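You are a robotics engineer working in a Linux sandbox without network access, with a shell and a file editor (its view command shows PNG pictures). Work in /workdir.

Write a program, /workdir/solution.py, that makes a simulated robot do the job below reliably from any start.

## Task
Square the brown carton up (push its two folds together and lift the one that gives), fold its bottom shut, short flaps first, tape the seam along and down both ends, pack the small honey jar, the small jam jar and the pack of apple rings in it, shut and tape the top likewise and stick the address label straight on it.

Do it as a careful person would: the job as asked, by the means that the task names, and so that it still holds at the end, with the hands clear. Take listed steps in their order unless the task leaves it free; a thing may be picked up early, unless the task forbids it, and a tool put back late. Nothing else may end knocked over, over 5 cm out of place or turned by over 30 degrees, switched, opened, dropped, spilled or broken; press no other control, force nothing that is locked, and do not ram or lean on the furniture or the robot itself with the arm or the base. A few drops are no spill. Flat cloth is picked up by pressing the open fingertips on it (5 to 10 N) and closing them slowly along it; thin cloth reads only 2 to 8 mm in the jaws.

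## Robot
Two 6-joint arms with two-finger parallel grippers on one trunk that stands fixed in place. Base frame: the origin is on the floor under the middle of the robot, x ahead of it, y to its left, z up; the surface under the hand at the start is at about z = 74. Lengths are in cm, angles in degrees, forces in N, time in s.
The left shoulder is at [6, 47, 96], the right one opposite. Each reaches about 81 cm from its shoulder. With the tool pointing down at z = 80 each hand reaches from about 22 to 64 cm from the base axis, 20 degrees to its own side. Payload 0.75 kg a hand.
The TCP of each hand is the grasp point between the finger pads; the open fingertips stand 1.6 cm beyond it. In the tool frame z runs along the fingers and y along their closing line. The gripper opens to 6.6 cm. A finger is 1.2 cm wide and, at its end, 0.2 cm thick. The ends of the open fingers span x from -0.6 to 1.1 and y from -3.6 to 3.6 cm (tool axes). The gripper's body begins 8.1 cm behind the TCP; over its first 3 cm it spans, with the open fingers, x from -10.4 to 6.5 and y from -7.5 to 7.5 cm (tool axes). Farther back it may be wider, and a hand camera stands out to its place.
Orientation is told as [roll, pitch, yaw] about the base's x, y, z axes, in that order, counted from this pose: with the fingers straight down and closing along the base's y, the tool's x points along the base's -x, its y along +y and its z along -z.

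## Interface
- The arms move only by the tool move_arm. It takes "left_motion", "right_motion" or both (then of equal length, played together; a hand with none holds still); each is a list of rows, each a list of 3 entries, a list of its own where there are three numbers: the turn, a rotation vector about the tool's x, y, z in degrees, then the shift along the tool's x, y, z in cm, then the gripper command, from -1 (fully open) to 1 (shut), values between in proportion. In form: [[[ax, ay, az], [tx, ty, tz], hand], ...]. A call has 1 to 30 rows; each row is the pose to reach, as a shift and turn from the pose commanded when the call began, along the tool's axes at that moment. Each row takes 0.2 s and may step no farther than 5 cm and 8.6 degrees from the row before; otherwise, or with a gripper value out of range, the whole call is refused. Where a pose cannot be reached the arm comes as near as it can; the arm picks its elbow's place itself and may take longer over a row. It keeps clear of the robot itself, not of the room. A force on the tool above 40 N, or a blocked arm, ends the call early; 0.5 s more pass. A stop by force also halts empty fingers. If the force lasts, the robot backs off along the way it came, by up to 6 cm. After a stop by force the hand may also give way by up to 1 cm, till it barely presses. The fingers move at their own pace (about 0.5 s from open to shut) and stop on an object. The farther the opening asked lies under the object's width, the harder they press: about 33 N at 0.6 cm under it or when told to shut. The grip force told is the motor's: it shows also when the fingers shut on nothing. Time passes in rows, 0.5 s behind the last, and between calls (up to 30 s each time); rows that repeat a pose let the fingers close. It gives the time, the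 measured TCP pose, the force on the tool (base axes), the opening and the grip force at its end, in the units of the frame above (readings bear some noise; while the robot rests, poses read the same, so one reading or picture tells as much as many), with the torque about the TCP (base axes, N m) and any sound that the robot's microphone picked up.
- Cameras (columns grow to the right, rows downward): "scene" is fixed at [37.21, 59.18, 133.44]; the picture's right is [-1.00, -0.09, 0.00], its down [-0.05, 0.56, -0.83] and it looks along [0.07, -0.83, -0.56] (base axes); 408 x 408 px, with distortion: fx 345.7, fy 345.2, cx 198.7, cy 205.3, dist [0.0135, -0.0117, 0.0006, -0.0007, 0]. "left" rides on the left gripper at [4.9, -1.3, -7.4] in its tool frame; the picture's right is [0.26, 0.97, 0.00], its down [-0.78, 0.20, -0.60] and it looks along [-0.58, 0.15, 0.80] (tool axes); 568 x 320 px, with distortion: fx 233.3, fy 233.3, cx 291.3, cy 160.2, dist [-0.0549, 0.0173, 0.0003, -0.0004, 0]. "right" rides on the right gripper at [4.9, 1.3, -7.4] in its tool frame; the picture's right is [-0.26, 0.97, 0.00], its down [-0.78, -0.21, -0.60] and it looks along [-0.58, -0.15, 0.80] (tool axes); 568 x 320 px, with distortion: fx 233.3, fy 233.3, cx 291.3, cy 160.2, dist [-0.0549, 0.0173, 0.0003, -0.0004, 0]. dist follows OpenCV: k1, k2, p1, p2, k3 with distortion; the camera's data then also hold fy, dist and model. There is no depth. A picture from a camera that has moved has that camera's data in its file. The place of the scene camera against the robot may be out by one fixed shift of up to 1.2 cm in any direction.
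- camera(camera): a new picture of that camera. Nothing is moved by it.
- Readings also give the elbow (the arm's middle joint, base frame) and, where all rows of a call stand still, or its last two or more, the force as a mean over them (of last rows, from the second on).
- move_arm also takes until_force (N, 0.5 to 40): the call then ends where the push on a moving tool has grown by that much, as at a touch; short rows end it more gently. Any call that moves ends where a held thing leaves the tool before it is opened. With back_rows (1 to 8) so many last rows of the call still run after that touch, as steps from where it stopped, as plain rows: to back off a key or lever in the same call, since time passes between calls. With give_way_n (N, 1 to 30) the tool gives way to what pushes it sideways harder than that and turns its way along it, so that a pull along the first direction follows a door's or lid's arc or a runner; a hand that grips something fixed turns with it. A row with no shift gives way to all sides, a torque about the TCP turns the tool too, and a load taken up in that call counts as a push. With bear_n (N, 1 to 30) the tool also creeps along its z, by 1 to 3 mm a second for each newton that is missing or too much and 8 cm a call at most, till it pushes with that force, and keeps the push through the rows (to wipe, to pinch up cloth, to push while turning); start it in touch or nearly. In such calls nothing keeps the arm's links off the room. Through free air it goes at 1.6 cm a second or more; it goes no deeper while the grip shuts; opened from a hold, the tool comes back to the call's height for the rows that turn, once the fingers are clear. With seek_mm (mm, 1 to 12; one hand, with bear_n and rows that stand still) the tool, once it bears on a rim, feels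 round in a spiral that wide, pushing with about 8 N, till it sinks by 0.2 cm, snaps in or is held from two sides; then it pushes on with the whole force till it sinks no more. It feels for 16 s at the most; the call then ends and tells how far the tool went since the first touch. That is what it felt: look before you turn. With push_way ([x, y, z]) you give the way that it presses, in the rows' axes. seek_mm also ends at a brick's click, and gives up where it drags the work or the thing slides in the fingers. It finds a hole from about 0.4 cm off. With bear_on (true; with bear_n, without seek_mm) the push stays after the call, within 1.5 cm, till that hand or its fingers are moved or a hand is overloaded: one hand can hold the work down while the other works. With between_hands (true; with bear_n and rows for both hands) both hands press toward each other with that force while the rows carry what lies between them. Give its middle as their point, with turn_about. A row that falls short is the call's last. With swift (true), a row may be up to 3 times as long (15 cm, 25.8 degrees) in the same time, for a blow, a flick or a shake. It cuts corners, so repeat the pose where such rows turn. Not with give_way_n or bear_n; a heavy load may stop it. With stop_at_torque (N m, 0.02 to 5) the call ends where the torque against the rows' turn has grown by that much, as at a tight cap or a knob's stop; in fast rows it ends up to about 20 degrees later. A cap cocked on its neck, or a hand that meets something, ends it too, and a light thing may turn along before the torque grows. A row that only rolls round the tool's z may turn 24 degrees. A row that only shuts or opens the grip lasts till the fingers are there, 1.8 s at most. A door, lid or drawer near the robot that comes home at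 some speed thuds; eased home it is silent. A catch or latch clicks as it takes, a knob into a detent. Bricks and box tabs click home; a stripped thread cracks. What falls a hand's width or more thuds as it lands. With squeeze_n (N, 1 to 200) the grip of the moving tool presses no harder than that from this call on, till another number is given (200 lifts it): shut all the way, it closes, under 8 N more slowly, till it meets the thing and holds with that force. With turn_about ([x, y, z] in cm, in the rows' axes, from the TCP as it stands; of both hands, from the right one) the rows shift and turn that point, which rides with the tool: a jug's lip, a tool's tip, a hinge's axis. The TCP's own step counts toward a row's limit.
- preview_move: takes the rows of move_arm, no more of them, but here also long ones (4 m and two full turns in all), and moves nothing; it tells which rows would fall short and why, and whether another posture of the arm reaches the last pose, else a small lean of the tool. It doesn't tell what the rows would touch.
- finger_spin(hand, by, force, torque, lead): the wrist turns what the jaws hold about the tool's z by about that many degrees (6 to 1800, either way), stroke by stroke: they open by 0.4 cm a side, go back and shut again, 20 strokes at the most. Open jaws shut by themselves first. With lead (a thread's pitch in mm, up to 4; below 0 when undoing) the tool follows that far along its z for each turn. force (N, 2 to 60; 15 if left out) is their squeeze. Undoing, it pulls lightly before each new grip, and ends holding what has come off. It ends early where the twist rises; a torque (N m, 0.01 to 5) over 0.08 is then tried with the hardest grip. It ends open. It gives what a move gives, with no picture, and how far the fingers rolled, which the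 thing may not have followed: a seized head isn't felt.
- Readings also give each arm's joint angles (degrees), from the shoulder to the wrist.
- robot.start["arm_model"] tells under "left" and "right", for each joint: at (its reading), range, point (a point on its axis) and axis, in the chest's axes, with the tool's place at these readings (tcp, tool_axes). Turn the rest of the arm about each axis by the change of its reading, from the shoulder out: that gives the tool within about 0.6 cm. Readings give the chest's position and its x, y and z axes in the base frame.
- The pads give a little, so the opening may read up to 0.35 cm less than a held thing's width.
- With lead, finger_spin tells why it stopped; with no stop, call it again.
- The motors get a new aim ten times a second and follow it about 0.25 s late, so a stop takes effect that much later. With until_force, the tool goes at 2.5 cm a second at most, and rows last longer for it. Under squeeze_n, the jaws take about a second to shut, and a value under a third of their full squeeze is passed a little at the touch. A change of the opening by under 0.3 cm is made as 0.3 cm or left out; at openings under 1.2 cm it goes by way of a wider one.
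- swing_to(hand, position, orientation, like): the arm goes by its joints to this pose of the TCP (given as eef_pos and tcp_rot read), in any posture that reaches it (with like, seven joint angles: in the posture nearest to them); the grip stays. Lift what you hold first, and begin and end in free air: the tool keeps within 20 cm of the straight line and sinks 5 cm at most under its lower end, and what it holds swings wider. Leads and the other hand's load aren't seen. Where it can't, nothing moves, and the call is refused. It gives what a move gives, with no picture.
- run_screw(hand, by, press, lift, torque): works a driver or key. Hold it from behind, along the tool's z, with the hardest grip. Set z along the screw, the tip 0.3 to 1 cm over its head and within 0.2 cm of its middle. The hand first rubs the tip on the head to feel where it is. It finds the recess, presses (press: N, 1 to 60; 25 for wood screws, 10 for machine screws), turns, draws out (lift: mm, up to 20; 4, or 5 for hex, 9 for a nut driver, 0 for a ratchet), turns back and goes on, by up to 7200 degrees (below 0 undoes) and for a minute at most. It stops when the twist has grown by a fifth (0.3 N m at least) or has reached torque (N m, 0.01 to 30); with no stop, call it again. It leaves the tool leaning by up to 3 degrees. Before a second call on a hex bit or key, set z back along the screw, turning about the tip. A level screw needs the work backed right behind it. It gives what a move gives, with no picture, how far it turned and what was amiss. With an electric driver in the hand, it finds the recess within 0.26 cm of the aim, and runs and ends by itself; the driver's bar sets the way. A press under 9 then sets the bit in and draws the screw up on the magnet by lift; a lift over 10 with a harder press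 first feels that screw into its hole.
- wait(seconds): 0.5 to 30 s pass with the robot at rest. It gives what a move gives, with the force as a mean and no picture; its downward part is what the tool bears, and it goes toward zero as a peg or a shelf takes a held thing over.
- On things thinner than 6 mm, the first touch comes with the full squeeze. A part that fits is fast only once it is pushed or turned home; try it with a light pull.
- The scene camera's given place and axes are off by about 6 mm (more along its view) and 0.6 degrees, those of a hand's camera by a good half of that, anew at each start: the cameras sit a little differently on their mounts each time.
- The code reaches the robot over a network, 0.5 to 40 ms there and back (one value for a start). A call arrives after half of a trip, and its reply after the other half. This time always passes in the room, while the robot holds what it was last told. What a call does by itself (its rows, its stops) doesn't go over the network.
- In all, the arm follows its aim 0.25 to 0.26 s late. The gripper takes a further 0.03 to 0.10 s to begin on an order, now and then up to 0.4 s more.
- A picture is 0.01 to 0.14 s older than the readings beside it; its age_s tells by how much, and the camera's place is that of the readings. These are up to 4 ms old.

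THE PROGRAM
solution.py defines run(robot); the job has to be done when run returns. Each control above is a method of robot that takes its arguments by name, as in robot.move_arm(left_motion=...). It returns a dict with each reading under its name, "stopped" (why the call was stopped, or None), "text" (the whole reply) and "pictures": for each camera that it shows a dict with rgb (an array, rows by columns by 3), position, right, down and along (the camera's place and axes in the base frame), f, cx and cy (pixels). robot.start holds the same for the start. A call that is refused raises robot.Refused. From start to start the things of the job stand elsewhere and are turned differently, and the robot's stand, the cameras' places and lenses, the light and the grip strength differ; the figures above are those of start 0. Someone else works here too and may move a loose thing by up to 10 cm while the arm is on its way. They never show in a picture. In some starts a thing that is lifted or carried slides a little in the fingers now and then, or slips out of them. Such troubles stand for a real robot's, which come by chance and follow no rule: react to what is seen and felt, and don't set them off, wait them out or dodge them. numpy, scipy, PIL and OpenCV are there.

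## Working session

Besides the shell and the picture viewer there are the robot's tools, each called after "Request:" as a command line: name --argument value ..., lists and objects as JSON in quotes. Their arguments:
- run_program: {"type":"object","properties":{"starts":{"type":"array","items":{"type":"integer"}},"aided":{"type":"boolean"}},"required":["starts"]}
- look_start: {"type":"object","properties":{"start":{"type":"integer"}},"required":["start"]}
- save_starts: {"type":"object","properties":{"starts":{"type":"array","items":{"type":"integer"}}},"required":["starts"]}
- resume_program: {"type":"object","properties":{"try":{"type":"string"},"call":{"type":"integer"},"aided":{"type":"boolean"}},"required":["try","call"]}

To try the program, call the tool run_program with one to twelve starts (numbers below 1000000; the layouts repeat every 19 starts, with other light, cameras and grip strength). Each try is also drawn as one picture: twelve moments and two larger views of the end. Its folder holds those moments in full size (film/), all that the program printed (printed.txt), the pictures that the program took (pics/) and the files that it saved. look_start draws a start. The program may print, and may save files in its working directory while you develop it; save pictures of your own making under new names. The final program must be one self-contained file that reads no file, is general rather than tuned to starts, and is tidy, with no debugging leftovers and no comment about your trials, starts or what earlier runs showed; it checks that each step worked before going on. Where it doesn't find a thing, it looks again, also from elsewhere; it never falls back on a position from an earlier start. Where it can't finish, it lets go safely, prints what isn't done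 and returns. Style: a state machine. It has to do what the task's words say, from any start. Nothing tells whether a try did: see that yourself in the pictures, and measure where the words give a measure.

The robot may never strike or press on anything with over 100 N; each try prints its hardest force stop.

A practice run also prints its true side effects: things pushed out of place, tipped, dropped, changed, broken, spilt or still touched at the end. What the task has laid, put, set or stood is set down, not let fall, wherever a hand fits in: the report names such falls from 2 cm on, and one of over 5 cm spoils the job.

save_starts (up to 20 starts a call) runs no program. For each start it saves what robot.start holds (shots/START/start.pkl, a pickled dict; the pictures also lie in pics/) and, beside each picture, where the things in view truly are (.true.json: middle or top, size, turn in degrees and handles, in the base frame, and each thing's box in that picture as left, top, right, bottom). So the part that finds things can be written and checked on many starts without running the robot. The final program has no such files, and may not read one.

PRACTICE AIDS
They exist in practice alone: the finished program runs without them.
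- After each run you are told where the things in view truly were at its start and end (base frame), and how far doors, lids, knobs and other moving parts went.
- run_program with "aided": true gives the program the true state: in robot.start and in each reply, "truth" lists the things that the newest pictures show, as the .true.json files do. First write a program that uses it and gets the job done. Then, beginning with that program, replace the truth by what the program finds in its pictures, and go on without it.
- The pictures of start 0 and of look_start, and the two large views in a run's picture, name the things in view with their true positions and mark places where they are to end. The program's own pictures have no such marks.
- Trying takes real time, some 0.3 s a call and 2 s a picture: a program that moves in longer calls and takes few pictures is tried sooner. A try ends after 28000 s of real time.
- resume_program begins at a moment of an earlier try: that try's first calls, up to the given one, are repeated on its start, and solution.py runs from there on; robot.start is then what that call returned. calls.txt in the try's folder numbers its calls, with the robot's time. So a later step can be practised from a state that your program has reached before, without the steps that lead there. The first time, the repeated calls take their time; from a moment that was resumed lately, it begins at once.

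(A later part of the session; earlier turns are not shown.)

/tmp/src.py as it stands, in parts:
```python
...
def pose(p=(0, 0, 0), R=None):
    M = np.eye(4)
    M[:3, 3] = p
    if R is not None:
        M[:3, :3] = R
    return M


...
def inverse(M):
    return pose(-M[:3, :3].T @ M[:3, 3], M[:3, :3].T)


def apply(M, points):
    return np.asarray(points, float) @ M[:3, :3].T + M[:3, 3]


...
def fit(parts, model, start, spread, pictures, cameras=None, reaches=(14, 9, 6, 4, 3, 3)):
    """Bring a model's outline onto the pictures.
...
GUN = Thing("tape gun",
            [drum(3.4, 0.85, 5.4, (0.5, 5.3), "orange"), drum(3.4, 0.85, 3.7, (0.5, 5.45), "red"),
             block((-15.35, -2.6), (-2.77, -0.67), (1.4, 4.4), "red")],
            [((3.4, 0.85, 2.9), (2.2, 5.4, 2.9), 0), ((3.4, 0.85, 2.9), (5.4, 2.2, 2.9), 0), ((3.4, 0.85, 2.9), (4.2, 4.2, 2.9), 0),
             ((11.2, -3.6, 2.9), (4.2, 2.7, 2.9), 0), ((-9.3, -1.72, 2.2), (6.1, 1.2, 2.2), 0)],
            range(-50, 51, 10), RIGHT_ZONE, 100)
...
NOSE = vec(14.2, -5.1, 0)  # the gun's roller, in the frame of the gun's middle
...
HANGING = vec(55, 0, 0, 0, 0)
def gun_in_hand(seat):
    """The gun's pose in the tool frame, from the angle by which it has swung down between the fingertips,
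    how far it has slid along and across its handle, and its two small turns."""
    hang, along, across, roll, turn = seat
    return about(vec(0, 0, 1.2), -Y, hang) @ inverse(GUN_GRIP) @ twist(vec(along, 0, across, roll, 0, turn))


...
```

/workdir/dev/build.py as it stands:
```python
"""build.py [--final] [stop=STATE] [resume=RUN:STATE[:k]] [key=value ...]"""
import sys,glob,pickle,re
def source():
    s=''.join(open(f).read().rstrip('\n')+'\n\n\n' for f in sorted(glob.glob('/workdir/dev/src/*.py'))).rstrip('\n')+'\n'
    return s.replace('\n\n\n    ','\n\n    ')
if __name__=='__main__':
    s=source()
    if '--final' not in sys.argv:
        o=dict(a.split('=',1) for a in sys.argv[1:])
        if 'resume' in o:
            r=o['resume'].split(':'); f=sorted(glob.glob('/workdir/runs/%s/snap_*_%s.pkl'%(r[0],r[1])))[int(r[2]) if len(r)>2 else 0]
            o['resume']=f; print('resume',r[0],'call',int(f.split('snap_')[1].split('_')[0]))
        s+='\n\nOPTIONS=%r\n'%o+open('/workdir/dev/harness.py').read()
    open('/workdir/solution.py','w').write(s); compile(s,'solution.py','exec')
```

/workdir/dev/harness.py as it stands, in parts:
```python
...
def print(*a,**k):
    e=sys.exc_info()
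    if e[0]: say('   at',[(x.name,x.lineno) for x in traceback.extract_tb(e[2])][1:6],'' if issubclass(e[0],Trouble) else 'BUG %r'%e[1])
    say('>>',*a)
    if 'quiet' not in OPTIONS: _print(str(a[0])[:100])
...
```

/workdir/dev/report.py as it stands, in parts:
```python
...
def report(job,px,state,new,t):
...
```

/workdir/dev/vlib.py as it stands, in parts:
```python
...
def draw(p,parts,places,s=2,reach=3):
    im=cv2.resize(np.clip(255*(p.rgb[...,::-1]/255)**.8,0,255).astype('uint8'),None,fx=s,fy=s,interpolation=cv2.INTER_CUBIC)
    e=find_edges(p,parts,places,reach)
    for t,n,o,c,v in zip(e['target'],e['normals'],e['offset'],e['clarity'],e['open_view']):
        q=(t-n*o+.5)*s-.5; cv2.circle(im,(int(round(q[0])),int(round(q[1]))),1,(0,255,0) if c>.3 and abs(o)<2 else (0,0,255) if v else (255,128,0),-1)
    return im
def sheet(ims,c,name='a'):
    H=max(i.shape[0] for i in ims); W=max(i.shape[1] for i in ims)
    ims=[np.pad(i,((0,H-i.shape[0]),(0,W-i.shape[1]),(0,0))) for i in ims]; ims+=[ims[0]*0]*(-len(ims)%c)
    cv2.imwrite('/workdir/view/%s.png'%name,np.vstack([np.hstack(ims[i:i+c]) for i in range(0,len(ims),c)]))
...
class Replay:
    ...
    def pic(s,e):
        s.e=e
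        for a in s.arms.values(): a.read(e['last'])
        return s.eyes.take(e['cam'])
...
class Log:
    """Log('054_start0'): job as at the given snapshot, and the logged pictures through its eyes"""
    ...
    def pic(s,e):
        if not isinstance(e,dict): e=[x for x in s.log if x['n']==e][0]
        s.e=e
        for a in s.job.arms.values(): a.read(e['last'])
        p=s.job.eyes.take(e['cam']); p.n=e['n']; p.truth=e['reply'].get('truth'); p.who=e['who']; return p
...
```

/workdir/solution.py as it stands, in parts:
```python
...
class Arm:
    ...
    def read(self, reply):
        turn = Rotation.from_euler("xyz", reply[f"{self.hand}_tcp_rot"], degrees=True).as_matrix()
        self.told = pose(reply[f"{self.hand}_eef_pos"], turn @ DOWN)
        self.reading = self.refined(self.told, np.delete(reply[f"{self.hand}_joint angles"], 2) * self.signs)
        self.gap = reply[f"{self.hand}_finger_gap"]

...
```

Request:
run_program --starts '[459]' --aided true

```text
start 459: the program ran to its end; ended at 599 s after 392 calls; force stops 0; side effects: parcel back bottom is still touched; parcel front bottom is still touched; parcel gun is still touched; picture: runs/092_start459/film.png
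truly, at the start (base frame, cm): small honey jar middle [30.9, 12.2, 78.2], turned 116.0 degrees; brown carton inside top [45.8, -7.8, 81.3], turned -93.0 degrees; small jam jar middle [37.4, 15.3, 78.2], turned 116.0 degrees; pack of apple rings middle [44.1, 18.5, 78.3], turned 116.0 degrees; address label middle [56.6, 13.9, 81.5], turned -65.0 degrees; brown carton back bottom flap middle [40.8, -21.5, 75.1], turned to 0.0 degrees (shut 90.0, open 0.0); farm goods board middle [37.4, 15.3, 74.4], turned 116.0 degrees; brown carton front bottom flap middle [41.7, -7.6, 74.2], turned to 0.0 degrees (shut 90.0, open 0.0); brown carton left bottom flap middle [42.2, -4.6, 74.8], turned to 0.0 degrees (shut 90.0, open 0.0); brown carton right bottom flap middle [41.0, -24.6, 74.4], turned to -0.0 degrees (shut 90.0, open 0.0); brown carton back wall middle [49.2, -22.0, 75.1], turned to 178.0 degrees (shut 90.0, open 0.0); brown carton left wall middle [50.2, -5.0, 74.8], turned to 2.0 degrees (shut 90.0, open 0.0); brown carton right wall middle [49.0, -25.0, 74.4], turned to 2.0 degrees (shut 90.0, open 0.0); brown carton back top flap middle [57.6, -22.5, 75.1], turned to 0.0 degrees (shut 90.0, open 0.0); label feeder middle [59.7, 15.4, 77.7], turned -65.0 degrees; brown carton left top flap middle [58.2, -5.5, 74.8], turned to 0.0 degrees (shut 90.0, open 0.0)
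truly, at the end (base frame, cm): brown carton middle [32.6, -21.2, 85.9], turned -50.0 degrees; small honey jar middle [30.9, 12.2, 78.2], turned 116.0 degrees; brown carton inside top [38.2, -16.6, 90.1], turned -50.0 degrees; small jam jar middle [37.4, 15.3, 78.2], turned 116.0 degrees; pack of apple rings middle [44.1, 18.5, 78.3], turned 116.0 degrees; address label middle [56.6, 13.9, 81.5], turned -65.0 degrees; brown carton left bottom flap middle [33.9, -11.5, 90.3], turned to 90.0 degrees (shut 90.0, open 0.0); brown carton left wall middle [31.7, -8.8, 85.9], turned to 89.9 degrees (shut 90.0, open 0.0); red tape gun middle [56.2, -38.5, 101.1], turned 129.0 degrees; brown carton front bottom flap middle [35.4, -18.9, 90.7], turned to 90.3 degrees (shut 90.0, open 0.0); brown carton back bottom flap middle [40.9, -14.3, 90.7], turned to 90.3 degrees (shut 90.0, open 0.0); brown carton back wall middle [43.7, -12.0, 85.9], turned to 90.1 degrees (shut 90.0, open 0.0); brown carton right bottom flap middle [42.4, -21.7, 90.3], turned to 90.0 degrees (shut 90.0, open 0.0); brown carton left top flap middle [31.7, -8.8, 77.9], turned to -0.0 degrees (shut 90.0, open 0.0); brown carton front top flap middle [32.8, -21.1, 77.5], turned to 2.5 degrees (shut 90.0, open 0.0); brown carton back top flap middle [43.7, -12.0, 77.5], turned to -0.3 degrees (shut 90.0, open 0.0)
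truly, parts that move: brown carton back bottom flap turns from 90 (shut) to 0 (open) degrees: 0 at the start, -1.5 to 90.3 on the way, 90.3 at the end; brown carton front bottom flap turns from 90 (shut) to 0 (open) degrees: 0 at the start, 0 to 90.3 on the way, 90.3 at the end; brown carton left bottom flap turns from 90 (shut) to 0 (open) degrees: 0 at the start, -0.1 to 100.2 on the way, 90 at the end; brown carton right bottom flap turns from 90 (shut) to 0 (open) degrees: -0 at the start, -0.1 to 103.3 on the way, 90 at the end; brown carton back wall turns from 90 (shut) to 0 (open) degrees: 178 at the start, 45 to 178 on the way, 90.1 at the end; brown carton left wall turns from 90 (shut) to 0 (open) degrees: 2 at the start, 2 to 135 on the way, 89.9 at the end; brown carton right wall turns from 90 (shut) to 0 (open) degrees: 2 at the start, 2 to 135 on the way, 89.9 at the end; brown carton back top flap turns from 90 (shut) to 0 (open) degrees: 0 at the start, -0.6 to 2.2 on the way, -0.3 at the end
tape: Can't pickle <class '<run_path>.Picture'>: import of module '<run_path>' failed
tape: Can't pickle <class '<run_path>.Picture'>: import of module '<run_path>' failed
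tape: Can't pickle <class '<run_path>.Picture'>: import of module '<run_path>' failed
```

```bash
cd /workdir; cp dev/final_091.py solution.py; cat /tmp/y458.txt; grep -n "TRUE\|survey\|press_shut" runs/092_start459/full.txt | cut -c1-220; ls runs/092_start459 | grep "tape"; cat > /tmp/s459.py <<'E'
exec(open('/workdir/dev/vlib.py').read()); exec(open('/workdir/dev/report.py').read())
import inspect
print(open('/workdir/dev/vlib.py').read().split('class Log')[1][:1500])
E
python3 /tmp/s459.py
```

```text
floor 574 lev [0.21 0.26 0.33] red 0.28 yel 0.65 hue [61. 66. 70.] share 0.46 | lid lev [0.71 0.91 0.93] red 0.23 yel 0.94 hue [71. 76. 77.] share 0.88
floor 578 lev [0.21 0.26 0.33] red 0.28 yel 0.68 hue [62. 67. 70.] share 0.48 | lid lev [0.23 0.84 0.95] red 0.19 yel 0.65 hue [37. 73. 75.] share 0.54
floor 581 lev [0.2  0.24 0.31] red 0.27 yel 0.64 hue [61. 66. 71.] share 0.44 | lid lev [0.19 0.25 0.3 ] red -0.02 yel -0.05 hue [-152. -114.   80.] share 0.00
floor 584 lev [0.21 0.25 0.31] red 0.27 yel 0.66 hue [61. 67. 71.] share 0.51 | lid None
1:73 1m survey>take_stock off(-0.2 0.5 0.2)
23:275 8m assess>press_shut true(39.8 -18.0 -50.9)(90 46 87 48 86)
24:286 8m press_shut>take_gun true(39.7 -18.0 -50.9)(90 90 90 90 90)
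27:     g(15.0 3.0 -40.0 0.0 0.0) is(15.2 -0.3 2.5) t-40 F(-13 -10 -10) gap2.17 TRUE(15.5 0.7 2.2) t-39 box(-0.2 -0.1 -0.0 -0.4) 
33:320 10m assess>press_shut true(39.0 -16.9 -49.4)(90 52 87 52 87)
34:331 10m press_shut>take_gun true(38.9 -17.0 -49.6)(90 90 90 90 90)
38:     g(15.0 3.0 -40.0 0.0 0.0) is(15.2 -0.3 2.5) t-40 F(-12 -10 -8) gap2.17 TRUE(15.5 -0.2 2.5) t-39 box(-0.1 -0.1 0.0 -0.5) 
44:365 12m assess>press_shut true(38.0 -16.1 -49.8)(90 52 87 52 87)
45:376 12m press_shut>take_gun true(37.9 -16.1 -50.0)(90 90 90 90 90)
49:     g(15.0 3.0 -40.0 0.0 0.0) is(15.1 -0.2 2.6) t-40 F(-11 -8 -8) gap2.17 TRUE(15.4 -0.2 2.7) t-40 box(-0.1 -0.1 0.0 -0.3) 
p299_scene_tape.png
p300_scene_tape.png
p302_right_tape.png
p344_scene_tape.png
p345_scene_tape.png
p347_right_tape.png
p389_scene_tape.png
p390_scene_tape.png
p392_right_tape.png
snap_0297_tape.pkl
snap_0342_tape.pkl
snap_0387_tape.pkl
:
    """Log('054_start0'): job as at the given snapshot, and the logged pictures through its eyes"""
    Refused=KeyError
    def __init__(s,run,state='*',k=-1):
        s.log=loadlog(run+'/' if False else run) if '/' in run else pickle.load(open('/workdir/runs/%s/log.pkl'%run,'rb'))
        f=sorted(glob.glob('/workdir/runs/%s/snap_*_%s.pkl'%(run,state)))[k]; s.snap=snap=pickle.load(open(f,'rb')); s.start=snap['start']
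        s.dir='/workdir/runs/%s/'%run; s.job=job=Job(s); restore(job,snap); job.rig.wait=lambda t:None
        s.tr=snap['seen']
    def camera(s,camera):
        r=s.e['reply']
        return dict(r,pictures={camera:dict(r['pictures'][camera],rgb=cv2.imread(s.dir+s.e['file'])[...,::-1])}) if 'file' in s.e else r
    def pic(s,e):
        if not isinstance(e,dict): e=[x for x in s.log if x['n']==e][0]
        s.e=e
        for a in s.job.arms.values(): a.read(e['last'])
        p=s.job.eyes.take(e['cam']); p.n=e['n']; p.truth=e['reply'].get('truth'); p.who=e['who']; return p
    def pics(s,state=None,a=0,b=99999): return [s.pic(e) for e in s.log if e['kind']=='pic' and (state is None or e['state']==state) and a<=e['n']<=b]
exec(open('/workdir/dev/report.py').read())
```

```bash
cd /workdir; grep -n "yellow" dev/src/*.py; grep -n "def find_good" -A60 dev/src/*.py | head -120; grep -n "def see_gun" -A60 dev/src/*.py; grep -n "MOST_VISITS" -B1 -A6 dev/src/*.py
```

```text
dev/src/c_vision.py:42:        red, yellow = light[..., 0] - light[..., 1], light[..., 1] - light[..., 2]
dev/src/c_vision.py:44:        vivid = np.hypot(red, yellow)
dev/src/c_vision.py:45:        hue = np.degrees(np.arctan2(yellow, red))
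dev/src/c_vision.py:48:        bright = ramp(level, 1.04, 1.10) * ramp(yellow, -0.08, -0.03)
dev/src/c_vision.py:52:            "slate": ramp(level, 0.68, 0.55) * np.maximum(dark, ramp(yellow, 0.08, 0.0) * ramp(vivid, 0.4, 0.3)),
dev/src/c_vision.py:56:            "yellow": lit * ramp(yellow, 0.45, 0.70) * ramp(hue, 62, 70) * ramp(hue, 100, 92),
dev/src/c_vision.py:57:            "green": lit * ramp(red, -0.08, -0.20) * ramp(yellow, 0.10, 0.30),
dev/src/c_vision.py:58:            "blue": lit * ramp(red, -0.10, -0.25) * ramp(yellow, -0.10, -0.22),
dev/src/c_vision.py:59:            "cream": ramp(red, 0.10, 0.05) * ramp(yellow, 0.5, 0.4) * np.maximum(ramp(level, 0.45, 0.6) * ramp(yellow, 0.08, 0.15), bright),
dev/src/d_things.py:115:HONEY = Thing("honey jar", [drum(0, 0, 2.35, (5.5, 6.8), "yellow"), drum(0, 0, 2.45, (0, 5.2), "hidden")],
dev/src/d_things.py:125:    HONEY: Toppled(HONEY, [drum(0, 0, 2.35, ends, "yellow") for ends in ((0.1, 0.95), (4.5, 6.8))] + [JAR_LABEL], JAR_ON_SIDE),
dev/src/g_job.py:855:    def find_good(self):
dev/src/g_job.py-856-        """Look for one of the goods that has gone astray. It may have fallen into the carton, or stand or lie on the table."""
dev/src/g_job.py-857-        thing = self.good = next(thing for thing in GOODS if thing.name in self.astray)
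dev/src/g_job.py-858-        kinds, hand = [thing, TOPPLED[thing]], HANDS[int(self.places[thing.name][1] < -5)]
dev/src/g_job.py-859-        pictures = self.views("right", vec(*self.carton[:2], 78), 4, (36, 44), scatter=3, slant=8)
dev/src/g_job.py-860-        self.park("right")
dev/src/g_job.py-861-        kind, place, found = self.best_kind(kinds, zone_round(self.carton, 9), pictures)
dev/src/g_job.py-862-        if found and self.in_carton(place):
dev/src/g_job.py-863-            self.note_packed(kind, inverse(self.frame) @ kind.model(place)[0])
dev/src/g_job.py-864-            self.disturbed = True
dev/src/g_job.py-865-        else:
dev/src/g_job.py-866-            kind = self.find_fallen(kinds, hand)
dev/src/g_job.py-867-            self.park(hand)
dev/src/g_job.py-868-            if kind is not thing:
dev/src/g_job.py-869-                return "stand_jar"
dev/src/g_job.py-870-        self.astray.discard(thing.name)
dev/src/g_job.py-871-        self.lost.discard(thing.name)
dev/src/g_job.py-872-        return "assess"
dev/src/g_job.py-873-
dev/src/g_job.py-874-    def jar_solids(self):
dev/src/g_job.py-875-        """What a hand at the lying jar has to stay clear of. The other goods topple easily and get a wide berth."""
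dev/src/g_job.py-876-        others = [solid for thing in GOODS if thing is not self.good and thing.name in self.places for solid in thing.solids(self.places[thing.name])]
dev/src/g_job.py-877-        return self.around(self.good) + [TABLE_TOP] + [(M, half, radius + 2 * (self.visits["make_way"] < 5)) for M, half, radius in others]
dev/src/g_job.py-878-
dev/src/g_job.py-879-    def jar_picks(self, lying, leans):
dev/src/g_job.py-880-        """The best few ways to take the jar that lies at a pose: the hand, its pose in the jar's frame, and the room."""
dev/src/g_job.py-881-        solids, picks = self.jar_solids(), []
dev/src/g_job.py-882-        for hand, lean, camera in itertools.product(HANDS, leans, (1, -1)):
dev/src/g_job.py-883-            grips = [jar_grip(lean, camera, roll) for roll in (0, -15, 15)]
dev/src/g_job.py-884-            H, room = best_of(grips, lambda H: abs(H[1, 2]),
dev/src/g_job.py-885-                              lambda H: [self.room(hand, [backed(lying @ H, back) for back in (0, 3, 6, 9)] + [shifted(lying @ H, 9 * Z)], solids)], 1)
dev/src/g_job.py-886-            if room > -0.6:
dev/src/g_job.py-887-                picks.append((hand, H, room + 0.6))
dev/src/g_job.py-888-        return sorted(picks, key=lambda pick: -pick[2])[:4]
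dev/src/g_job.py-889-
dev/src/g_job.py-890-    def jar_move(self, lying, picks, ends):
dev/src/g_job.py-891-        """Of some picks and some poses for the jar to end in, the pair with most room, if that will do."""
dev/src/g_job.py-892-        solids = self.jar_solids()
dev/src/g_job.py-893-
dev/src/g_job.py-894-        def rooms(option):
dev/src/g_job.py-895-            (hand, H, room), end = option
dev/src/g_job.py-896-            yield room
dev/src/g_job.py-897-            room = self.room(hand, [shifted(end @ H, height * Z) for height in (0, 3, 6, 9)], solids) + 0.6
dev/src/g_job.py-898-            yield room
dev/src/g_job.py-899-            if room > 0:
dev/src/g_job.py-900-                yield self.room(hand, self.arch(hand, lying @ H, end @ H), solids)
dev/src/g_job.py-901-
dev/src/g_job.py-902-        option, room = best_of(itertools.product(picks, ends), lambda option: np.linalg.norm(option[1][:2, 3] - (lying[:2, 3] + (36, 0)) / 2) / 30, rooms, 1)
dev/src/g_job.py-903-        return option if room > 0 else None
dev/src/g_job.py-904-
dev/src/g_job.py-905-    def stand_jar(self):
dev/src/g_job.py-906-        """Take a jar that lies on its side and stand it where it can be taken again. One that is hemmed in is first laid in the open."""
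dev/src/g_job.py-907-        jar, toppled = self.good, TOPPLED[self.good]
dev/src/g_job.py-908-        if jar is PACK:
dev/src/g_job.py-909-            raise Trouble("the pack of apple rings lies on its face, too wide for the jaws")
dev/src/g_job.py-910-        spots = self.free_spots(jar, np.arange(30, 58, 3), np.arange(-50, 25, 3), [0])
dev/src/g_job.py-911-        later = self.solids([jar]) + [carton_solid(standing_carton(np.r_[self.spot, self.carton[3:]]))]
dev/src/g_job.py-912-
dev/src/g_job.py-913-        def handy(spot):
dev/src/g_job.py-914-            return any(self.best_grasp(hand, jar, spot, lean, later)[1] > 0.5 for hand, lean in (("right", PACKING[jar.name].lean), ("left", 0), ("left", 24)))
dev/src/g_job.py-915-
dev/src/g_job.py:455:    def see_gun(self):
dev/src/g_job.py-456-        """Renew how the gun sits in the hand."""
dev/src/g_job.py-457-        pictures, M = [self.eyes.take("scene"), self.eyes.take("right")], self.arms["right"].tool
dev/src/g_job.py-458-        seat, _, support = fit(GUN.parts, lambda seat: [M @ gun_in_hand(seat) @ pose(-2.9 * Z)] * len(GUN.parts), HANGING,
dev/src/g_job.py-459-                               (8, 1.5, 0.3, 1, 1.5), pictures, reaches=(40, 25, 16, 10, 8, 6))
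dev/src/g_job.py-460-        if not supported(support[-1:]):
dev/src/g_job.py-461-            raise Trouble("the tape gun does not hang as it should")
dev/src/g_job.py-462-        self.gun_held = gun_in_hand(seat)
dev/src/g_job.py-463-
dev/src/g_job.py-464-    def roll(self, stages, step=0.5, shift=(0, 0), **options):
dev/src/g_job.py-465-        """Take the gun through some stages of its stroke, shifted along u and z."""
dev/src/g_job.py-466-        F, poses, loads = self.frame, [], []
dev/src/g_job.py-467-        for u, z, tilt, along, up in stages:
dev/src/g_job.py-468-            G = F @ gun_at(u + shift[0], z + shift[1], tilt)
dev/src/g_job.py-469-            M, push = G @ inverse(self.gun_held), F[:3, :3] @ (along, 0, up)
dev/src/g_job.py-470-            torque = np.cross(apply(G, NOSE) - M[:3, 3], push) + np.cross(apply(G, 2 * X) - M[:3, 3], 3 * Z)
dev/src/g_job.py-471-            poses.append(M)
dev/src/g_job.py-472-            loads.append(np.r_[push + 3 * Z, torque / 100])
dev/src/g_job.py-473-        self.rig.go("right", poses, loads, step=step, turn=4, **options)
dev/src/g_job.py-474-
dev/src/g_job.py-475-    def roller(self):
dev/src/g_job.py-476-        return apply(inverse(self.frame) @ self.arms["right"].tool @ self.gun_held, NOSE)
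dev/src/g_job.py-477-
dev/src/g_job.py-478-    def climb_far_wall(self):
dev/src/g_job.py-479-        """Feel for the far wall, roll up it until the roller gives way over its edge, and feel for the top. Returns how both lie shifted."""
dev/src/g_job.py-480-        self.roll(ON_WALL[:1], 0.4)
dev/src/g_job.py-481-        shift = (0, 0)
dev/src/g_job.py-482-        for _ in range(2):
dev/src/g_job.py-483-            self.roll(ON_WALL[1:], 0.4, shift, hold=3)
dev/src/g_job.py-484-            wall = self.roller()[0]
dev/src/g_job.py-485-            shift = (np.clip(wall - 11.4, -1, 0.5), 0)
dev/src/g_job.py-486-        if self.arms["right"].gap > 2.55:
dev/src/g_job.py-487-            raise Trouble("the tape gun has twisted between the fingers")
dev/src/g_job.py-488-        self.roll(UP_WALL, 0.5, shift)
dev/src/g_job.py-489-        for z in (1.3, 2, 2.7):
dev/src/g_job.py-490-            self.roll([(11.3, z, -65, -5, 4)], 0.5, shift)
dev/src/g_job.py-491-            if self.roller()[0] < wall - 0.65:
dev/src/g_job.py-492-                break
dev/src/g_job.py-493-        self.roll(ONTO_TOP[:1], 0.5, shift)
dev/src/g_job.py-494-        for _ in range(2):
dev/src/g_job.py-495-            self.roll(ONTO_TOP[1:], 0.5, shift, hold=2)
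dev/src/g_job.py-496-            shift = (shift[0], np.clip(self.roller()[2] - 1.1, -1.4, 0))
dev/src/g_job.py-497-        return shift
dev/src/g_job.py-498-
dev/src/g_job.py-499-    def descend_near_wall(self):
dev/src/g_job.py-500-        """Roll over the near edge and down the wall. A roller that stays behind on the edge is taken over it again, lower."""
dev/src/g_job.py-501-        for lower in (0, 0.7, 1.4):
dev/src/g_job.py-502-            self.roll(OVER_EDGE, 0.3, (-lower / 2, -lower))
dev/src/g_job.py-503-            inward = np.clip(self.roller()[0] + 11.4, 0, 0.7)
dev/src/g_job.py-504-            self.roll(DOWN_WALL[:2], 0.3, (inward, -lower))
dev/src/g_job.py-505-            if self.roller()[2] < -1.4 - lower:
dev/src/g_job.py-506-                break
dev/src/g_job.py-507-        self.roll(DOWN_WALL[2:], 0.3, (inward, 0))
dev/src/g_job.py-508-
dev/src/g_job.py-509-    def tape(self):
dev/src/g_job.py-510-        """Run the tape up the far end, along the seam and down the near end, and cut it."""
dev/src/g_job.py-511-        F = self.frame
dev/src/g_job.py-512-        self.roll(TO_WALL[:1], 1.5)
dev/src/g_job.py-513-        self.see_gun()
dev/src/g_job.py-514-        self.roll(TO_WALL, 1.5)
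dev/src/g_job.py-515-        self.rig.heard.clear()
dev/src/g_job.py-6-         "the label is not stuck on", "the tape gun is not back in its place")
dev/src/g_job.py:7:MOST_VISITS = collections.defaultdict(lambda: 10, assess=110, recover=16, align=24, choose_good=30, hand_over=12, put_in=12, take_stock=16,
dev/src/g_job.py-8-                                      fold_short=14, fetch_gun=12, find_good=16, stand_jar=12, survey=4)
dev/src/g_job.py-9-
dev/src/g_job.py-10-
dev/src/g_job.py-11-class Job(Bench):
dev/src/g_job.py-12-    """The state machine. Each state is a method that returns the name of the next one."""
dev/src/g_job.py-13-
--
dev/src/g_job.py-38-        self.visits[state] += 1
dev/src/g_job.py:39:        if self.visits[state] > MOST_VISITS[state]:
dev/src/g_job.py-40-            print(f"{state}: tried too often")
dev/src/g_job.py-41-            return "give_up"
dev/src/g_job.py-42-        try:
dev/src/g_job.py-43-            return getattr(self, state)()
dev/src/g_job.py-44-        except Exception as trouble:
dev/src/g_job.py-45-            print(f"{state}: {trouble}")
```

```bash
cd /workdir; cat /tmp/d458.py; cat dev/vlib.py | head -80; cat dev/x_459.py; cat dev/useat.py
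```

```text
exec(open('/workdir/dev/ulib.py').read())
u=U('091_start458'); job=u.job
job.carton=job.before=np.r_[39,-17,-50,RIM_ON_BOTTOM,90,0,0,0,0]
P=u.pics(566,570)
place,_,sup=fit(CARTON,standing_carton,job.carton,(2,2,8,.3,3,8,8,8,8),P); job.carton=place; print(place)
V=u.pics(574,584)
for packed in (0,1):
  if packed: job.contents=[(packed_foot(PACKING[JAM.name]._replace(tilt=0))@pose(m),vec(*h),r) for m,h,r in JAM.shapes]
  for k in (HONEY,TOPPLED[HONEY]):
    print(packed,k is HONEY,*job.best_match(k,zone_round(job.carton,9),V),'| table',*job.best_match(k,zone_round((40,2),12),V))
ims=[u.data(p.n)['rgb'][...,::-1] for p in V]
cv2.imwrite('/workdir/view/b.png',np.vstack([np.hstack(ims[:2]),np.hstack(ims[2:4])]))
import sys,glob,pickle,json,os,time,warnings; warnings.simplefilter('ignore')
sys.path.insert(0,'/workdir/dev')
import build as _b; _s=_b.source(); open('/tmp/src.py','w').write(_s); exec(compile(_s,'/tmp/src.py','exec'))
np.set_printoptions(precision=2,suppress=True,linewidth=170)
import lib as L
def loadlog(r): return pickle.load(open(glob.glob('/workdir/runs/%s*/log.pkl'%r)[0],'rb'))
def alltruth(log):
    d={}
    for e in log:
        for t in e['reply'].get('truth',[]): d[t['name']]=t
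    return d
class TB:
    def __init__(s,tr): s.truth=list(tr.values()) if isinstance(tr,dict) else tr
def draw(p,parts,places,s=2,reach=3):
    im=cv2.resize(np.clip(255*(p.rgb[...,::-1]/255)**.8,0,255).astype('uint8'),None,fx=s,fy=s,interpolation=cv2.INTER_CUBIC)
    e=find_edges(p,parts,places,reach)
    for t,n,o,c,v in zip(e['target'],e['normals'],e['offset'],e['clarity'],e['open_view']):
        q=(t-n*o+.5)*s-.5; cv2.circle(im,(int(round(q[0])),int(round(q[1]))),1,(0,255,0) if c>.3 and abs(o)<2 else (0,0,255) if v else (255,128,0),-1)
    return im
def sheet(ims,c,name='a'):
    H=max(i.shape[0] for i in ims); W=max(i.shape[1] for i in ims)
    ims=[np.pad(i,((0,H-i.shape[0]),(0,W-i.shape[1]),(0,0))) for i in ims]; ims+=[ims[0]*0]*(-len(ims)%c)
    cv2.imwrite('/workdir/view/%s.png'%name,np.vstack([np.hstack(ims[i:i+c]) for i in range(0,len(ims),c)]))
PAL=dict(dark=(60,60,60),card=(40,90,150),orange=(0,140,255),red=(0,0,255),yellow=(0,255,255),green=(0,200,0),blue=(255,80,0),cream=(170,255,200),pale=(255,255,255),slate=(110,110,110))
def classes(p):
    im=np.full(p.rgb.shape,(128,0,128),float)
    for n in('pale','slate','dark','card','cream','orange','red','yellow','green','blue'):
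        a=p.maps[n][...,None]; im=im*(1-a)+a*np.array(PAL[n])
    return im.astype('uint8')
class Replay:
    """feeds logged pictures (old Bot logs) through Eyes"""
    def __init__(s,st):
        s.start=pickle.load(open('/workdir/shots/%d/start.pkl'%st,'rb')); s.arms={h:Arm(h,s.start) for h in HANDS}; s.robot=s; s.eyes=Eyes(s)
    def camera(s,camera): return s.e['reply']
    def wait(s,t): pass
    def pic(s,e):
        s.e=e
        for a in s.arms.values(): a.read(e['last'])
        return s.eyes.take(e['cam'])
TRUE={'tape gun':'red tape gun','honey jar':'small honey jar','jam jar':'small jam jar','pack of apple rings':'pack of apple rings','board':'farm goods board','label feeder':'address label'}
def true_place(th,tr):
    t=tr.get(TRUE[th.name])
    return None if t is None else vec(*t['centre'][:2],t['yaw'],74 if th is FEEDER else t['foot_top_z'][0])
def load053(st):
    log=loadlog('053_start%d'%st); tr=alltruth(log); B,th=L.box_truth(TB(tr)); true=vec(B[0,3],B[1,3],heading(B[:3,0]))
    R=Replay(st); P=[R.pic(e) for i,e in enumerate(log) if e['kind']=='pic' and (e.get('tag')=='all' or log[i-1]['kind']=='wait')]
    y,sup=R.eyes.calibrate(CARTON,lying_carton,true,P)
    return R,P,tr,y,true
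def snaps(run,state): return [pickle.load(open(f,'rb')) for f in sorted(glob.glob('/workdir/runs/%s*/snap_*_%s.pkl'%(run,state)))]
class Log:
    """Log('054_start0'): job as at the given snapshot, and the logged pictures through its eyes"""
    Refused=KeyError
    def __init__(s,run,state='*',k=-1):
        s.log=loadlog(run+'/' if False else run) if '/' in run else pickle.load(open('/workdir/runs/%s/log.pkl'%run,'rb'))
        f=sorted(glob.glob('/workdir/runs/%s/snap_*_%s.pkl'%(run,state)))[k]; s.snap=snap=pickle.load(open(f,'rb')); s.start=snap['start']
        s.dir='/workdir/runs/%s/'%run; s.job=job=Job(s); restore(job,snap); job.rig.wait=lambda t:None
        s.tr=snap['seen']
    def camera(s,camera):
        r=s.e['reply']
        return dict(r,pictures={camera:dict(r['pictures'][camera],rgb=cv2.imread(s.dir+s.e['file'])[...,::-1])}) if 'file' in s.e else r
    def pic(s,e):
        if not isinstance(e,dict): e=[x for x in s.log if x['n']==e][0]
        s.e=e
        for a in s.job.arms.values(): a.read(e['last'])
        p=s.job.eyes.take(e['cam']); p.n=e['n']; p.truth=e['reply'].get('truth'); p.who=e['who']; return p
    def pics(s,state=None,a=0,b=99999): return [s.pic(e) for e in s.log if e['kind']=='pic' and (state is None or e['state']==state) and a<=e['n']<=b]
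exec(open('/workdir/dev/report.py').read())
def true_roller(job,px):
    tr={t['name']:t for t in px.camera(camera='scene')['truth']}
    if 'red tape gun' not in tr: tr.update({t['name']:t for t in px.camera(camera='right')['truth']})
    c,_=true_standing(job,tr,job.carton[2]); T=inverse(planar(*c[:4]))@job.dev_T; g=tr['red tape gun']; o,h=apply(T,g['centre']),apply(T,g['handles'][0])
    d=unit(o-h); n=unit(-Y+d*d[1]); e=np.cross(n,d); a=np.degrees(np.arctan2(1.7,9.44)); gx,gy=d*cos(a)-e*sin(a),e*cos(a)+d*sin(a)
    return o+gx*NOSE[0]+gy*NOSE[1],np.degrees(np.arctan2(gx[0],-gx[2]))
def experiment(job,px):
    t0=time.time(); state='survey'; see=type(job).see_gun
    def see_gun(s):
        pictures, M = [s.eyes.take("scene"), s.eyes.take("right")], s.arms["right"].tool
        seat,_,support=fit(GUN.parts,lambda seat:[M@gun_in_hand(seat)@pose(-2.9*Z)]*len(GUN.parts),HANGING,(8,1.5,0.3,1,1.5),pictures,reaches=(40,25,16,10,8,6))
        s.gun_held=gun_in_hand(seat); k=s.visits['tape']; F=s.frame
        pickle.dump((pictures,M,F,s.carton,seat),open('see_%d.pkl'%k,'wb'))
        try:
            p,t=true_roller(s,px); G=inverse(F)@M@s.gun_held; tb_=heading((np.column_stack([-Z,X,-Y]).T@G[:3,:3])[:,0])
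            say('SEAT',k,f1(seat),support.tolist(),'believed',f1(s.roller()),'%.0f'%tb_,'true',f1(p),'%.0f'%t)
            off=p-s.roller()
            if k==2: G=shifted(G,off[1]*Y)
            if k>=3: G=gun_at(p[0],p[2],t); G=shifted(G,p[1]*Y)
            s.gun_held=inverse(M)@F@G
        except Exception as e: say('seat',repr(e))
    type(job).see_gun=see_gun
    while state not in('done','give_up') and time.time()-t0<900:
        d=snapshot(job); d['job'].pop('holds'); pickle.dump(dict(d,n=px.n,state=state,start=dict(px.start,pictures={k:dict(v,rgb=None) for k,v in px.start['pictures'].items()}),last={a:b for a,b in px.last.items() if a!='pictures'}),open('snap_%04d_%s.pkl'%(px.n,state),'wb'))
        px.state=state; new=job.step(state); report(job,px,state,new,time.time()-t0)
        if state=='tape' and (new=='return_gun' or job.visits['tape']>=3): break
        state=new
import sys
exec(open('/workdir/dev/ulib.py').read())
from multiprocessing import Pool
def one(run):
    u=U(run); job=u.job; out=[]
    L=[l.split() for l in open('/workdir/runs/%s/calls.txt'%run) if l[0].isdigit()]
    K=''.join(l[3][0] for l in L); T=[float(l[1]) for l in L]; CAM=[i for i,k in enumerate(K) if k=='c']
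    for i in range(250,len(K)-10):
        if K[i-5:i+9]=='mmmmmcwcmmmmmm':
            j=CAM.index(i); n1,n2=u.ns[j],u.ns[j+1]
            if u.files[n2]!='right': continue
            res=[]
            for flip in (False,True):
                P=[u.pic(n1),u.pic(n2,flip)]; M=job.arms['right'].tool
                model=lambda seat:[M@gun_in_hand(seat)@pose(-2.9*Z)]*len(GUN.parts)
                seat,_,sup=fit(GUN.parts,model,HANGING,(8,1.5,0.3,1,1.5),P,reaches=(40,25,16,10,8,6))
                seat1,_,sup1=fit(GUN.parts,model,HANGING,(8,1.5,0.3,1,1.5),P[1:],reaches=(40,25,16,10,8,6))
                res.append((sup[-1,0],flip,seat,sup.tolist(),seat1,sup1.tolist()))
            _,flip,seat,sup,seat1,sup1=max(res,key=lambda r:r[0])
            out.append('%s call %d dt %.1f flip %d both %s %s | hand %s %s'%(run,i+1,T[i+3]-T[i+2],flip,seat,sup,seat1,sup1))
    return '\n'.join(out)
if __name__=='__main__':
    with Pool(2) as p:
        for r in p.imap(one,sys.argv[1:]): print(r,flush=True)
```

```bash
cd /workdir; cat > /tmp/s459.py <<'E'
exec(open('/workdir/dev/vlib.py').read())
ims=[]
for k,(a,b) in enumerate(((300,302),(345,347),(390,392))):
    lg=Log('092_start459','tape',k); job=lg.job
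    P=[lg.pic(a),lg.pic(b)]; M=job.arms['right'].tool
    model=lambda seat:[M@gun_in_hand(seat)@pose(-2.9*Z)]*len(GUN.parts)
    def roll(seat): return apply(inverse(job.frame)@M@gun_in_hand(seat),NOSE)
    print('default',roll(HANGING))
    for name,PP,sp in (('both',P,(8,1.5,.3,1,1.5)),('hand',P[1:],(8,1.5,.3,1,1.5)),('scene',P[:1],(8,1.5,.3,1,1.5)),('tight',P,(3,.7,.3,.7,.7))):
        seat,_,sup=fit(GUN.parts,model,HANGING,sp,PP,reaches=(40,25,16,10,8,6))
        print(k,name,seat,sup.tolist(),roll(seat))
        if name=='both': ims+= [draw(P[0],GUN.parts,model(seat),1),draw(P[1],GUN.parts,model(seat),1)]
sheet(ims,2)
E
time python3 /tmp/s459.py; grep -n "def gun_in_hand" -A14 dev/src/*.py; grep -n "HANGING" dev/src/*.py; sed -n 395,455p dev/src/g_job.py; sed -n 509,560p dev/src/g_job.py
```

```text
default [15.25 -0.16  2.56]
0 both [60.72  0.8  -0.48  0.3   0.49] [[14, 53], [59, 70]] [14.87  2.28  1.9 ]
0 hand [55.16  0.37 -0.18  0.1   0.53] [[56, 68]] [15.09  0.08  2.16]
0 scene [61.51 -0.04  0.15 -0.   -1.3 ] [[20, 45]] [15.14  1.79  2.91]
0 tight [54.82  0.37 -0.21  0.06  0.44] [[10, 42], [56, 64]] [15.08 -0.01  2.18]
default [15.23 -0.24  2.51]
1 both [58.65  0.47 -0.3   0.29  0.25] [[13, 41], [59, 64]] [14.98  1.29  2.09]
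1 hand [58.45  0.45 -0.3   0.16  0.22] [[60, 64]] [14.99  1.22  2.11]
1 scene [61.36  0.17  0.21 -0.02 -1.51] [[19, 40]] [14.95  1.61  2.73]
1 tight [53.7   0.1   0.04  0.04  0.27] [[10, 40], [53, 59]] [15.22 -0.71  2.38]
default [15.08 -0.16  2.7 ]
2 both [59.8   0.43 -0.26  0.5   0.39] [[9, 34], [56, 64]] [14.89  1.74  2.31]
2 hand [58.56  0.4  -0.28  0.19  0.18] [[60, 62]] [14.86  1.32  2.35]
2 scene [61.33 -0.1   0.17 -0.01 -1.44] [[19, 32]] [14.98  1.71  3.12]
2 tight [53.39  0.08  0.05  0.04  0.17] [[5, 34], [55, 57]] [15.07 -0.73  2.62]
dev/src/e_poses.py:83:def gun_in_hand(seat):
dev/src/e_poses.py-84-    """The gun's pose in the tool frame, from the angle by which it has swung down between the fingertips,
dev/src/e_poses.py-85-    how far it has slid along and across its handle, and its two small turns."""
dev/src/e_poses.py-86-    hang, along, across, roll, turn = seat
dev/src/e_poses.py-87-    return about(vec(0, 0, 1.2), -Y, hang) @ inverse(GUN_GRIP) @ twist(vec(along, 0, across, roll, 0, turn))
dev/src/e_poses.py-88-
dev/src/e_poses.py-89-
dev/src/e_poses.py-90-def handle_grip(G, along, lean):
dev/src/e_poses.py-91-    """A hand on the handle of the gun that lies at G. Its camera is on that side of the handle which has to end up behind."""
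dev/src/e_poses.py-92-    ahead = unit(G[:3, 0] * (1, 1, 0))
dev/src/e_poses.py-93-    return tip(apply(G, (along, -1.72, 2.9)) - 0.5 * Z, leaning(lean, ahead, -ahead * G[2, 2]))
dev/src/e_poses.py-94-
dev/src/e_poses.py-95-
dev/src/e_poses.py-96-def gun_at(u, z, tilt):
dev/src/e_poses.py-97-    """The gun with its roller over the seam; with no tilt it hangs straight down."""
dev/src/e_poses.py:80:HANGING = vec(55, 0, 0, 0, 0)
dev/src/g_job.py:20:        self.gun_held = gun_in_hand(HANGING)
dev/src/g_job.py:450:        self.gun_held = gun_in_hand(HANGING)
dev/src/g_job.py:458:        seat, _, support = fit(GUN.parts, lambda seat: [M @ gun_in_hand(seat) @ pose(-2.9 * Z)] * len(GUN.parts), HANGING,
        back = self.wedge("left", 1)
        self.rig.go("right", [F @ shorts_hold(10, -3), F @ shorts_hold(14, 4)], 0)
        self.rig.wait(4)
        self.rig.go("left", back, 0, step=1.5)
        self.park(*HANDS)
        return "assess"

    def fold_near_long(self):
        back = self.wedge("right", -1)
        self.rig.wait(4)
        self.rig.go("right", back, 0, step=1.5)
        self.park("right")
        return "assess"

    def press_shut(self):
        """Press both long flaps flat with the left hand, which stays on them."""
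        F = self.frame
        angles = (45, 55, 65, 75, 90)
        way, openings = zip(*((F @ M, opening) for M, opening in map(longs_hold, angles)))
        self.approach("left", [shifted(way[0], 8 * Z), way[-1], F @ side_hold(0.6)])
        self.rig.go("left", shifted(way[0], 1.5 * Z))
        self.rig.go("left", way[0], -8 * Z, step=0.5)
        self.rig.go("left", way, [-Z * np.interp(angle, [45, 90], [9, 19]) for angle in angles], openings, step=0.4, hold=1)
        self.carton[LONGS + SHORTS] = 90
        self.find_carton()
        if self.miss("left")[2] > 1 or self.carton[LONGS].min() < 75:
            raise Trouble("the flaps do not lie flat")
        self.before[LONGS] = 46
        return "take_gun"

    def grip_gun(self):
        """Grip the lying gun by its handle, close to the roll."""
        arm = self.arms["right"]

        def grip_pose():
            q = arm.solve(planar(*self.places[GUN.name]) @ pose(2.9 * Z) @ GUN_GRIP, None if self.perched("right") else arm.q)
            return arm.forward(np.r_[q[:5], np.clip(q[5] - arm.offset[5], -171, 171) + arm.offset[5]])

        self.park("right")
        M = grip_pose()
        self.travel("right", [backed(M, 10), M])
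        self.close_look(GUN, "right")
        M = grip_pose()
        self.rig.go("right", [backed(M, 6), M], jaws=4.6, step=1.5)
        self.grip("right", GUN.name, 15, 1.7, 2.9)
        return M

    def take_gun(self):
        """Lift the gun; it swings down between the fingertips until its handle rests against the hand."""
        M = self.grip_gun()
        ahead = M[:3, 0]
        top = shifted(M, 25 * Z + 6 * ahead)
        self.rig.go("right", [shifted(M, 13 * Z + 4 * ahead), top], 3 * Z, step=1)
        self.rig.go("right", about(top[:3, 3], np.cross(Z, ahead), -25) @ top)
        self.rig.go("right", hold=6, squeeze_n=200)
        self.gun_held = gun_in_hand(HANGING)
        self.rig.glide("right", self.frame @ gun_at(17, 8, 0) @ inverse(self.gun_held))
        self.check_grip("right")
        return "tape"

    def see_gun(self):
    def tape(self):
        """Run the tape up the far end, along the seam and down the near end, and cut it."""
        F = self.frame
        self.roll(TO_WALL[:1], 1.5)
        self.see_gun()
        self.roll(TO_WALL, 1.5)
        self.rig.heard.clear()
        shift = self.climb_far_wall()
        self.roll(ALONG_TOP[:2], 0.5, shift)
        if "rip" not in self.rig.heard:
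            raise Trouble("no tape is heard to unwind")
        self.strips, self.fresh_tape = self.strips + 1, True
        self.rig.go("left", shifted(self.arms["left"].goal, 4 * Z), 0, step=1)
        self.rig.go("left", [F @ side_hold(4), F @ side_hold(1.2)], jaws=0)
        self.rig.go("left", F @ side_hold(0.6), -16 * Z, step=0.5)
        self.roll(ALONG_TOP[2:], 0.5, (0, shift[1] / 2))
        self.descend_near_wall()
        self.roll(CUT)
        self.roll(AWAY, 1.5)
        return "return_gun"

    def laying_way(self, place):
        """The way on which the gun's nose is set down and the gun is laid at a place. One that hangs freely is swung forward for that."""
        G = planar(*place)
        M = G @ inverse(planar(*self.places[GUN.name])) @ self.holds["right"].pose
        ahead, length = M[:3, 0] * np.sign(M[:3, 0] @ G[:3, 0]), 15.3 - apply(inverse(G), M[:3, 3])[0]
        return [shifted(about(apply(M, TIP * Z), np.cross(ahead, Z), self.gun_fallen * angle / 2) @ M,
                        ahead * (length - length * cos(angle) + 2.9 * sin(angle)) + Z * (length * sin(angle) + 2.9 * cos(angle) - 2.9))
                for angle in range(72 if self.gun_fallen else 56, -1, -8)]

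    def lay_gun_down(self):
        """Lay the gun back where it lay at first, or as near to that as the carton leaves room."""
        solids = self.carton_solids() + self.counter()

        def cost(place):
            off = np.linalg.norm(place - self.gun_home)
            return off / 10 + (off > 3.5) + 9 * any(np.linalg.norm(place - other) < 6 for other in self.barred)

        def rooms(place):
            yield clearance(apply(planar(*place) @ pose(2.9 * Z), GUN_POINTS), solids)
            yield clearance(np.vstack([apply(M, hand_points(4.6)) for M in self.laying_way(place)]), solids)

        place, _ = best_of(self.gun_home + np.pad(grid([-6, -3, -1.5, 0, 1.5], np.arange(-21, 1, 1.5), [0]), ((0, 0), (0, 1))), cost, rooms, 1.2)
        way = self.laying_way(place)
        self.rig.glide("right", shifted(way[0], 6 * Z), force=3 * Z)
        self.barred.append(place)
        self.rig.go("right", way, [0.4 * rest * Z for rest in range(len(way))][::-1], step=1)
        self.places[GUN.name], self.barred = place, []
        self.release("right", 4.6)
        self.rig.go("right", backed(way[-1], 10))

    def return_gun(self):
real	0m1.141s
user	0m1.248s
sys	0m0.072s
```

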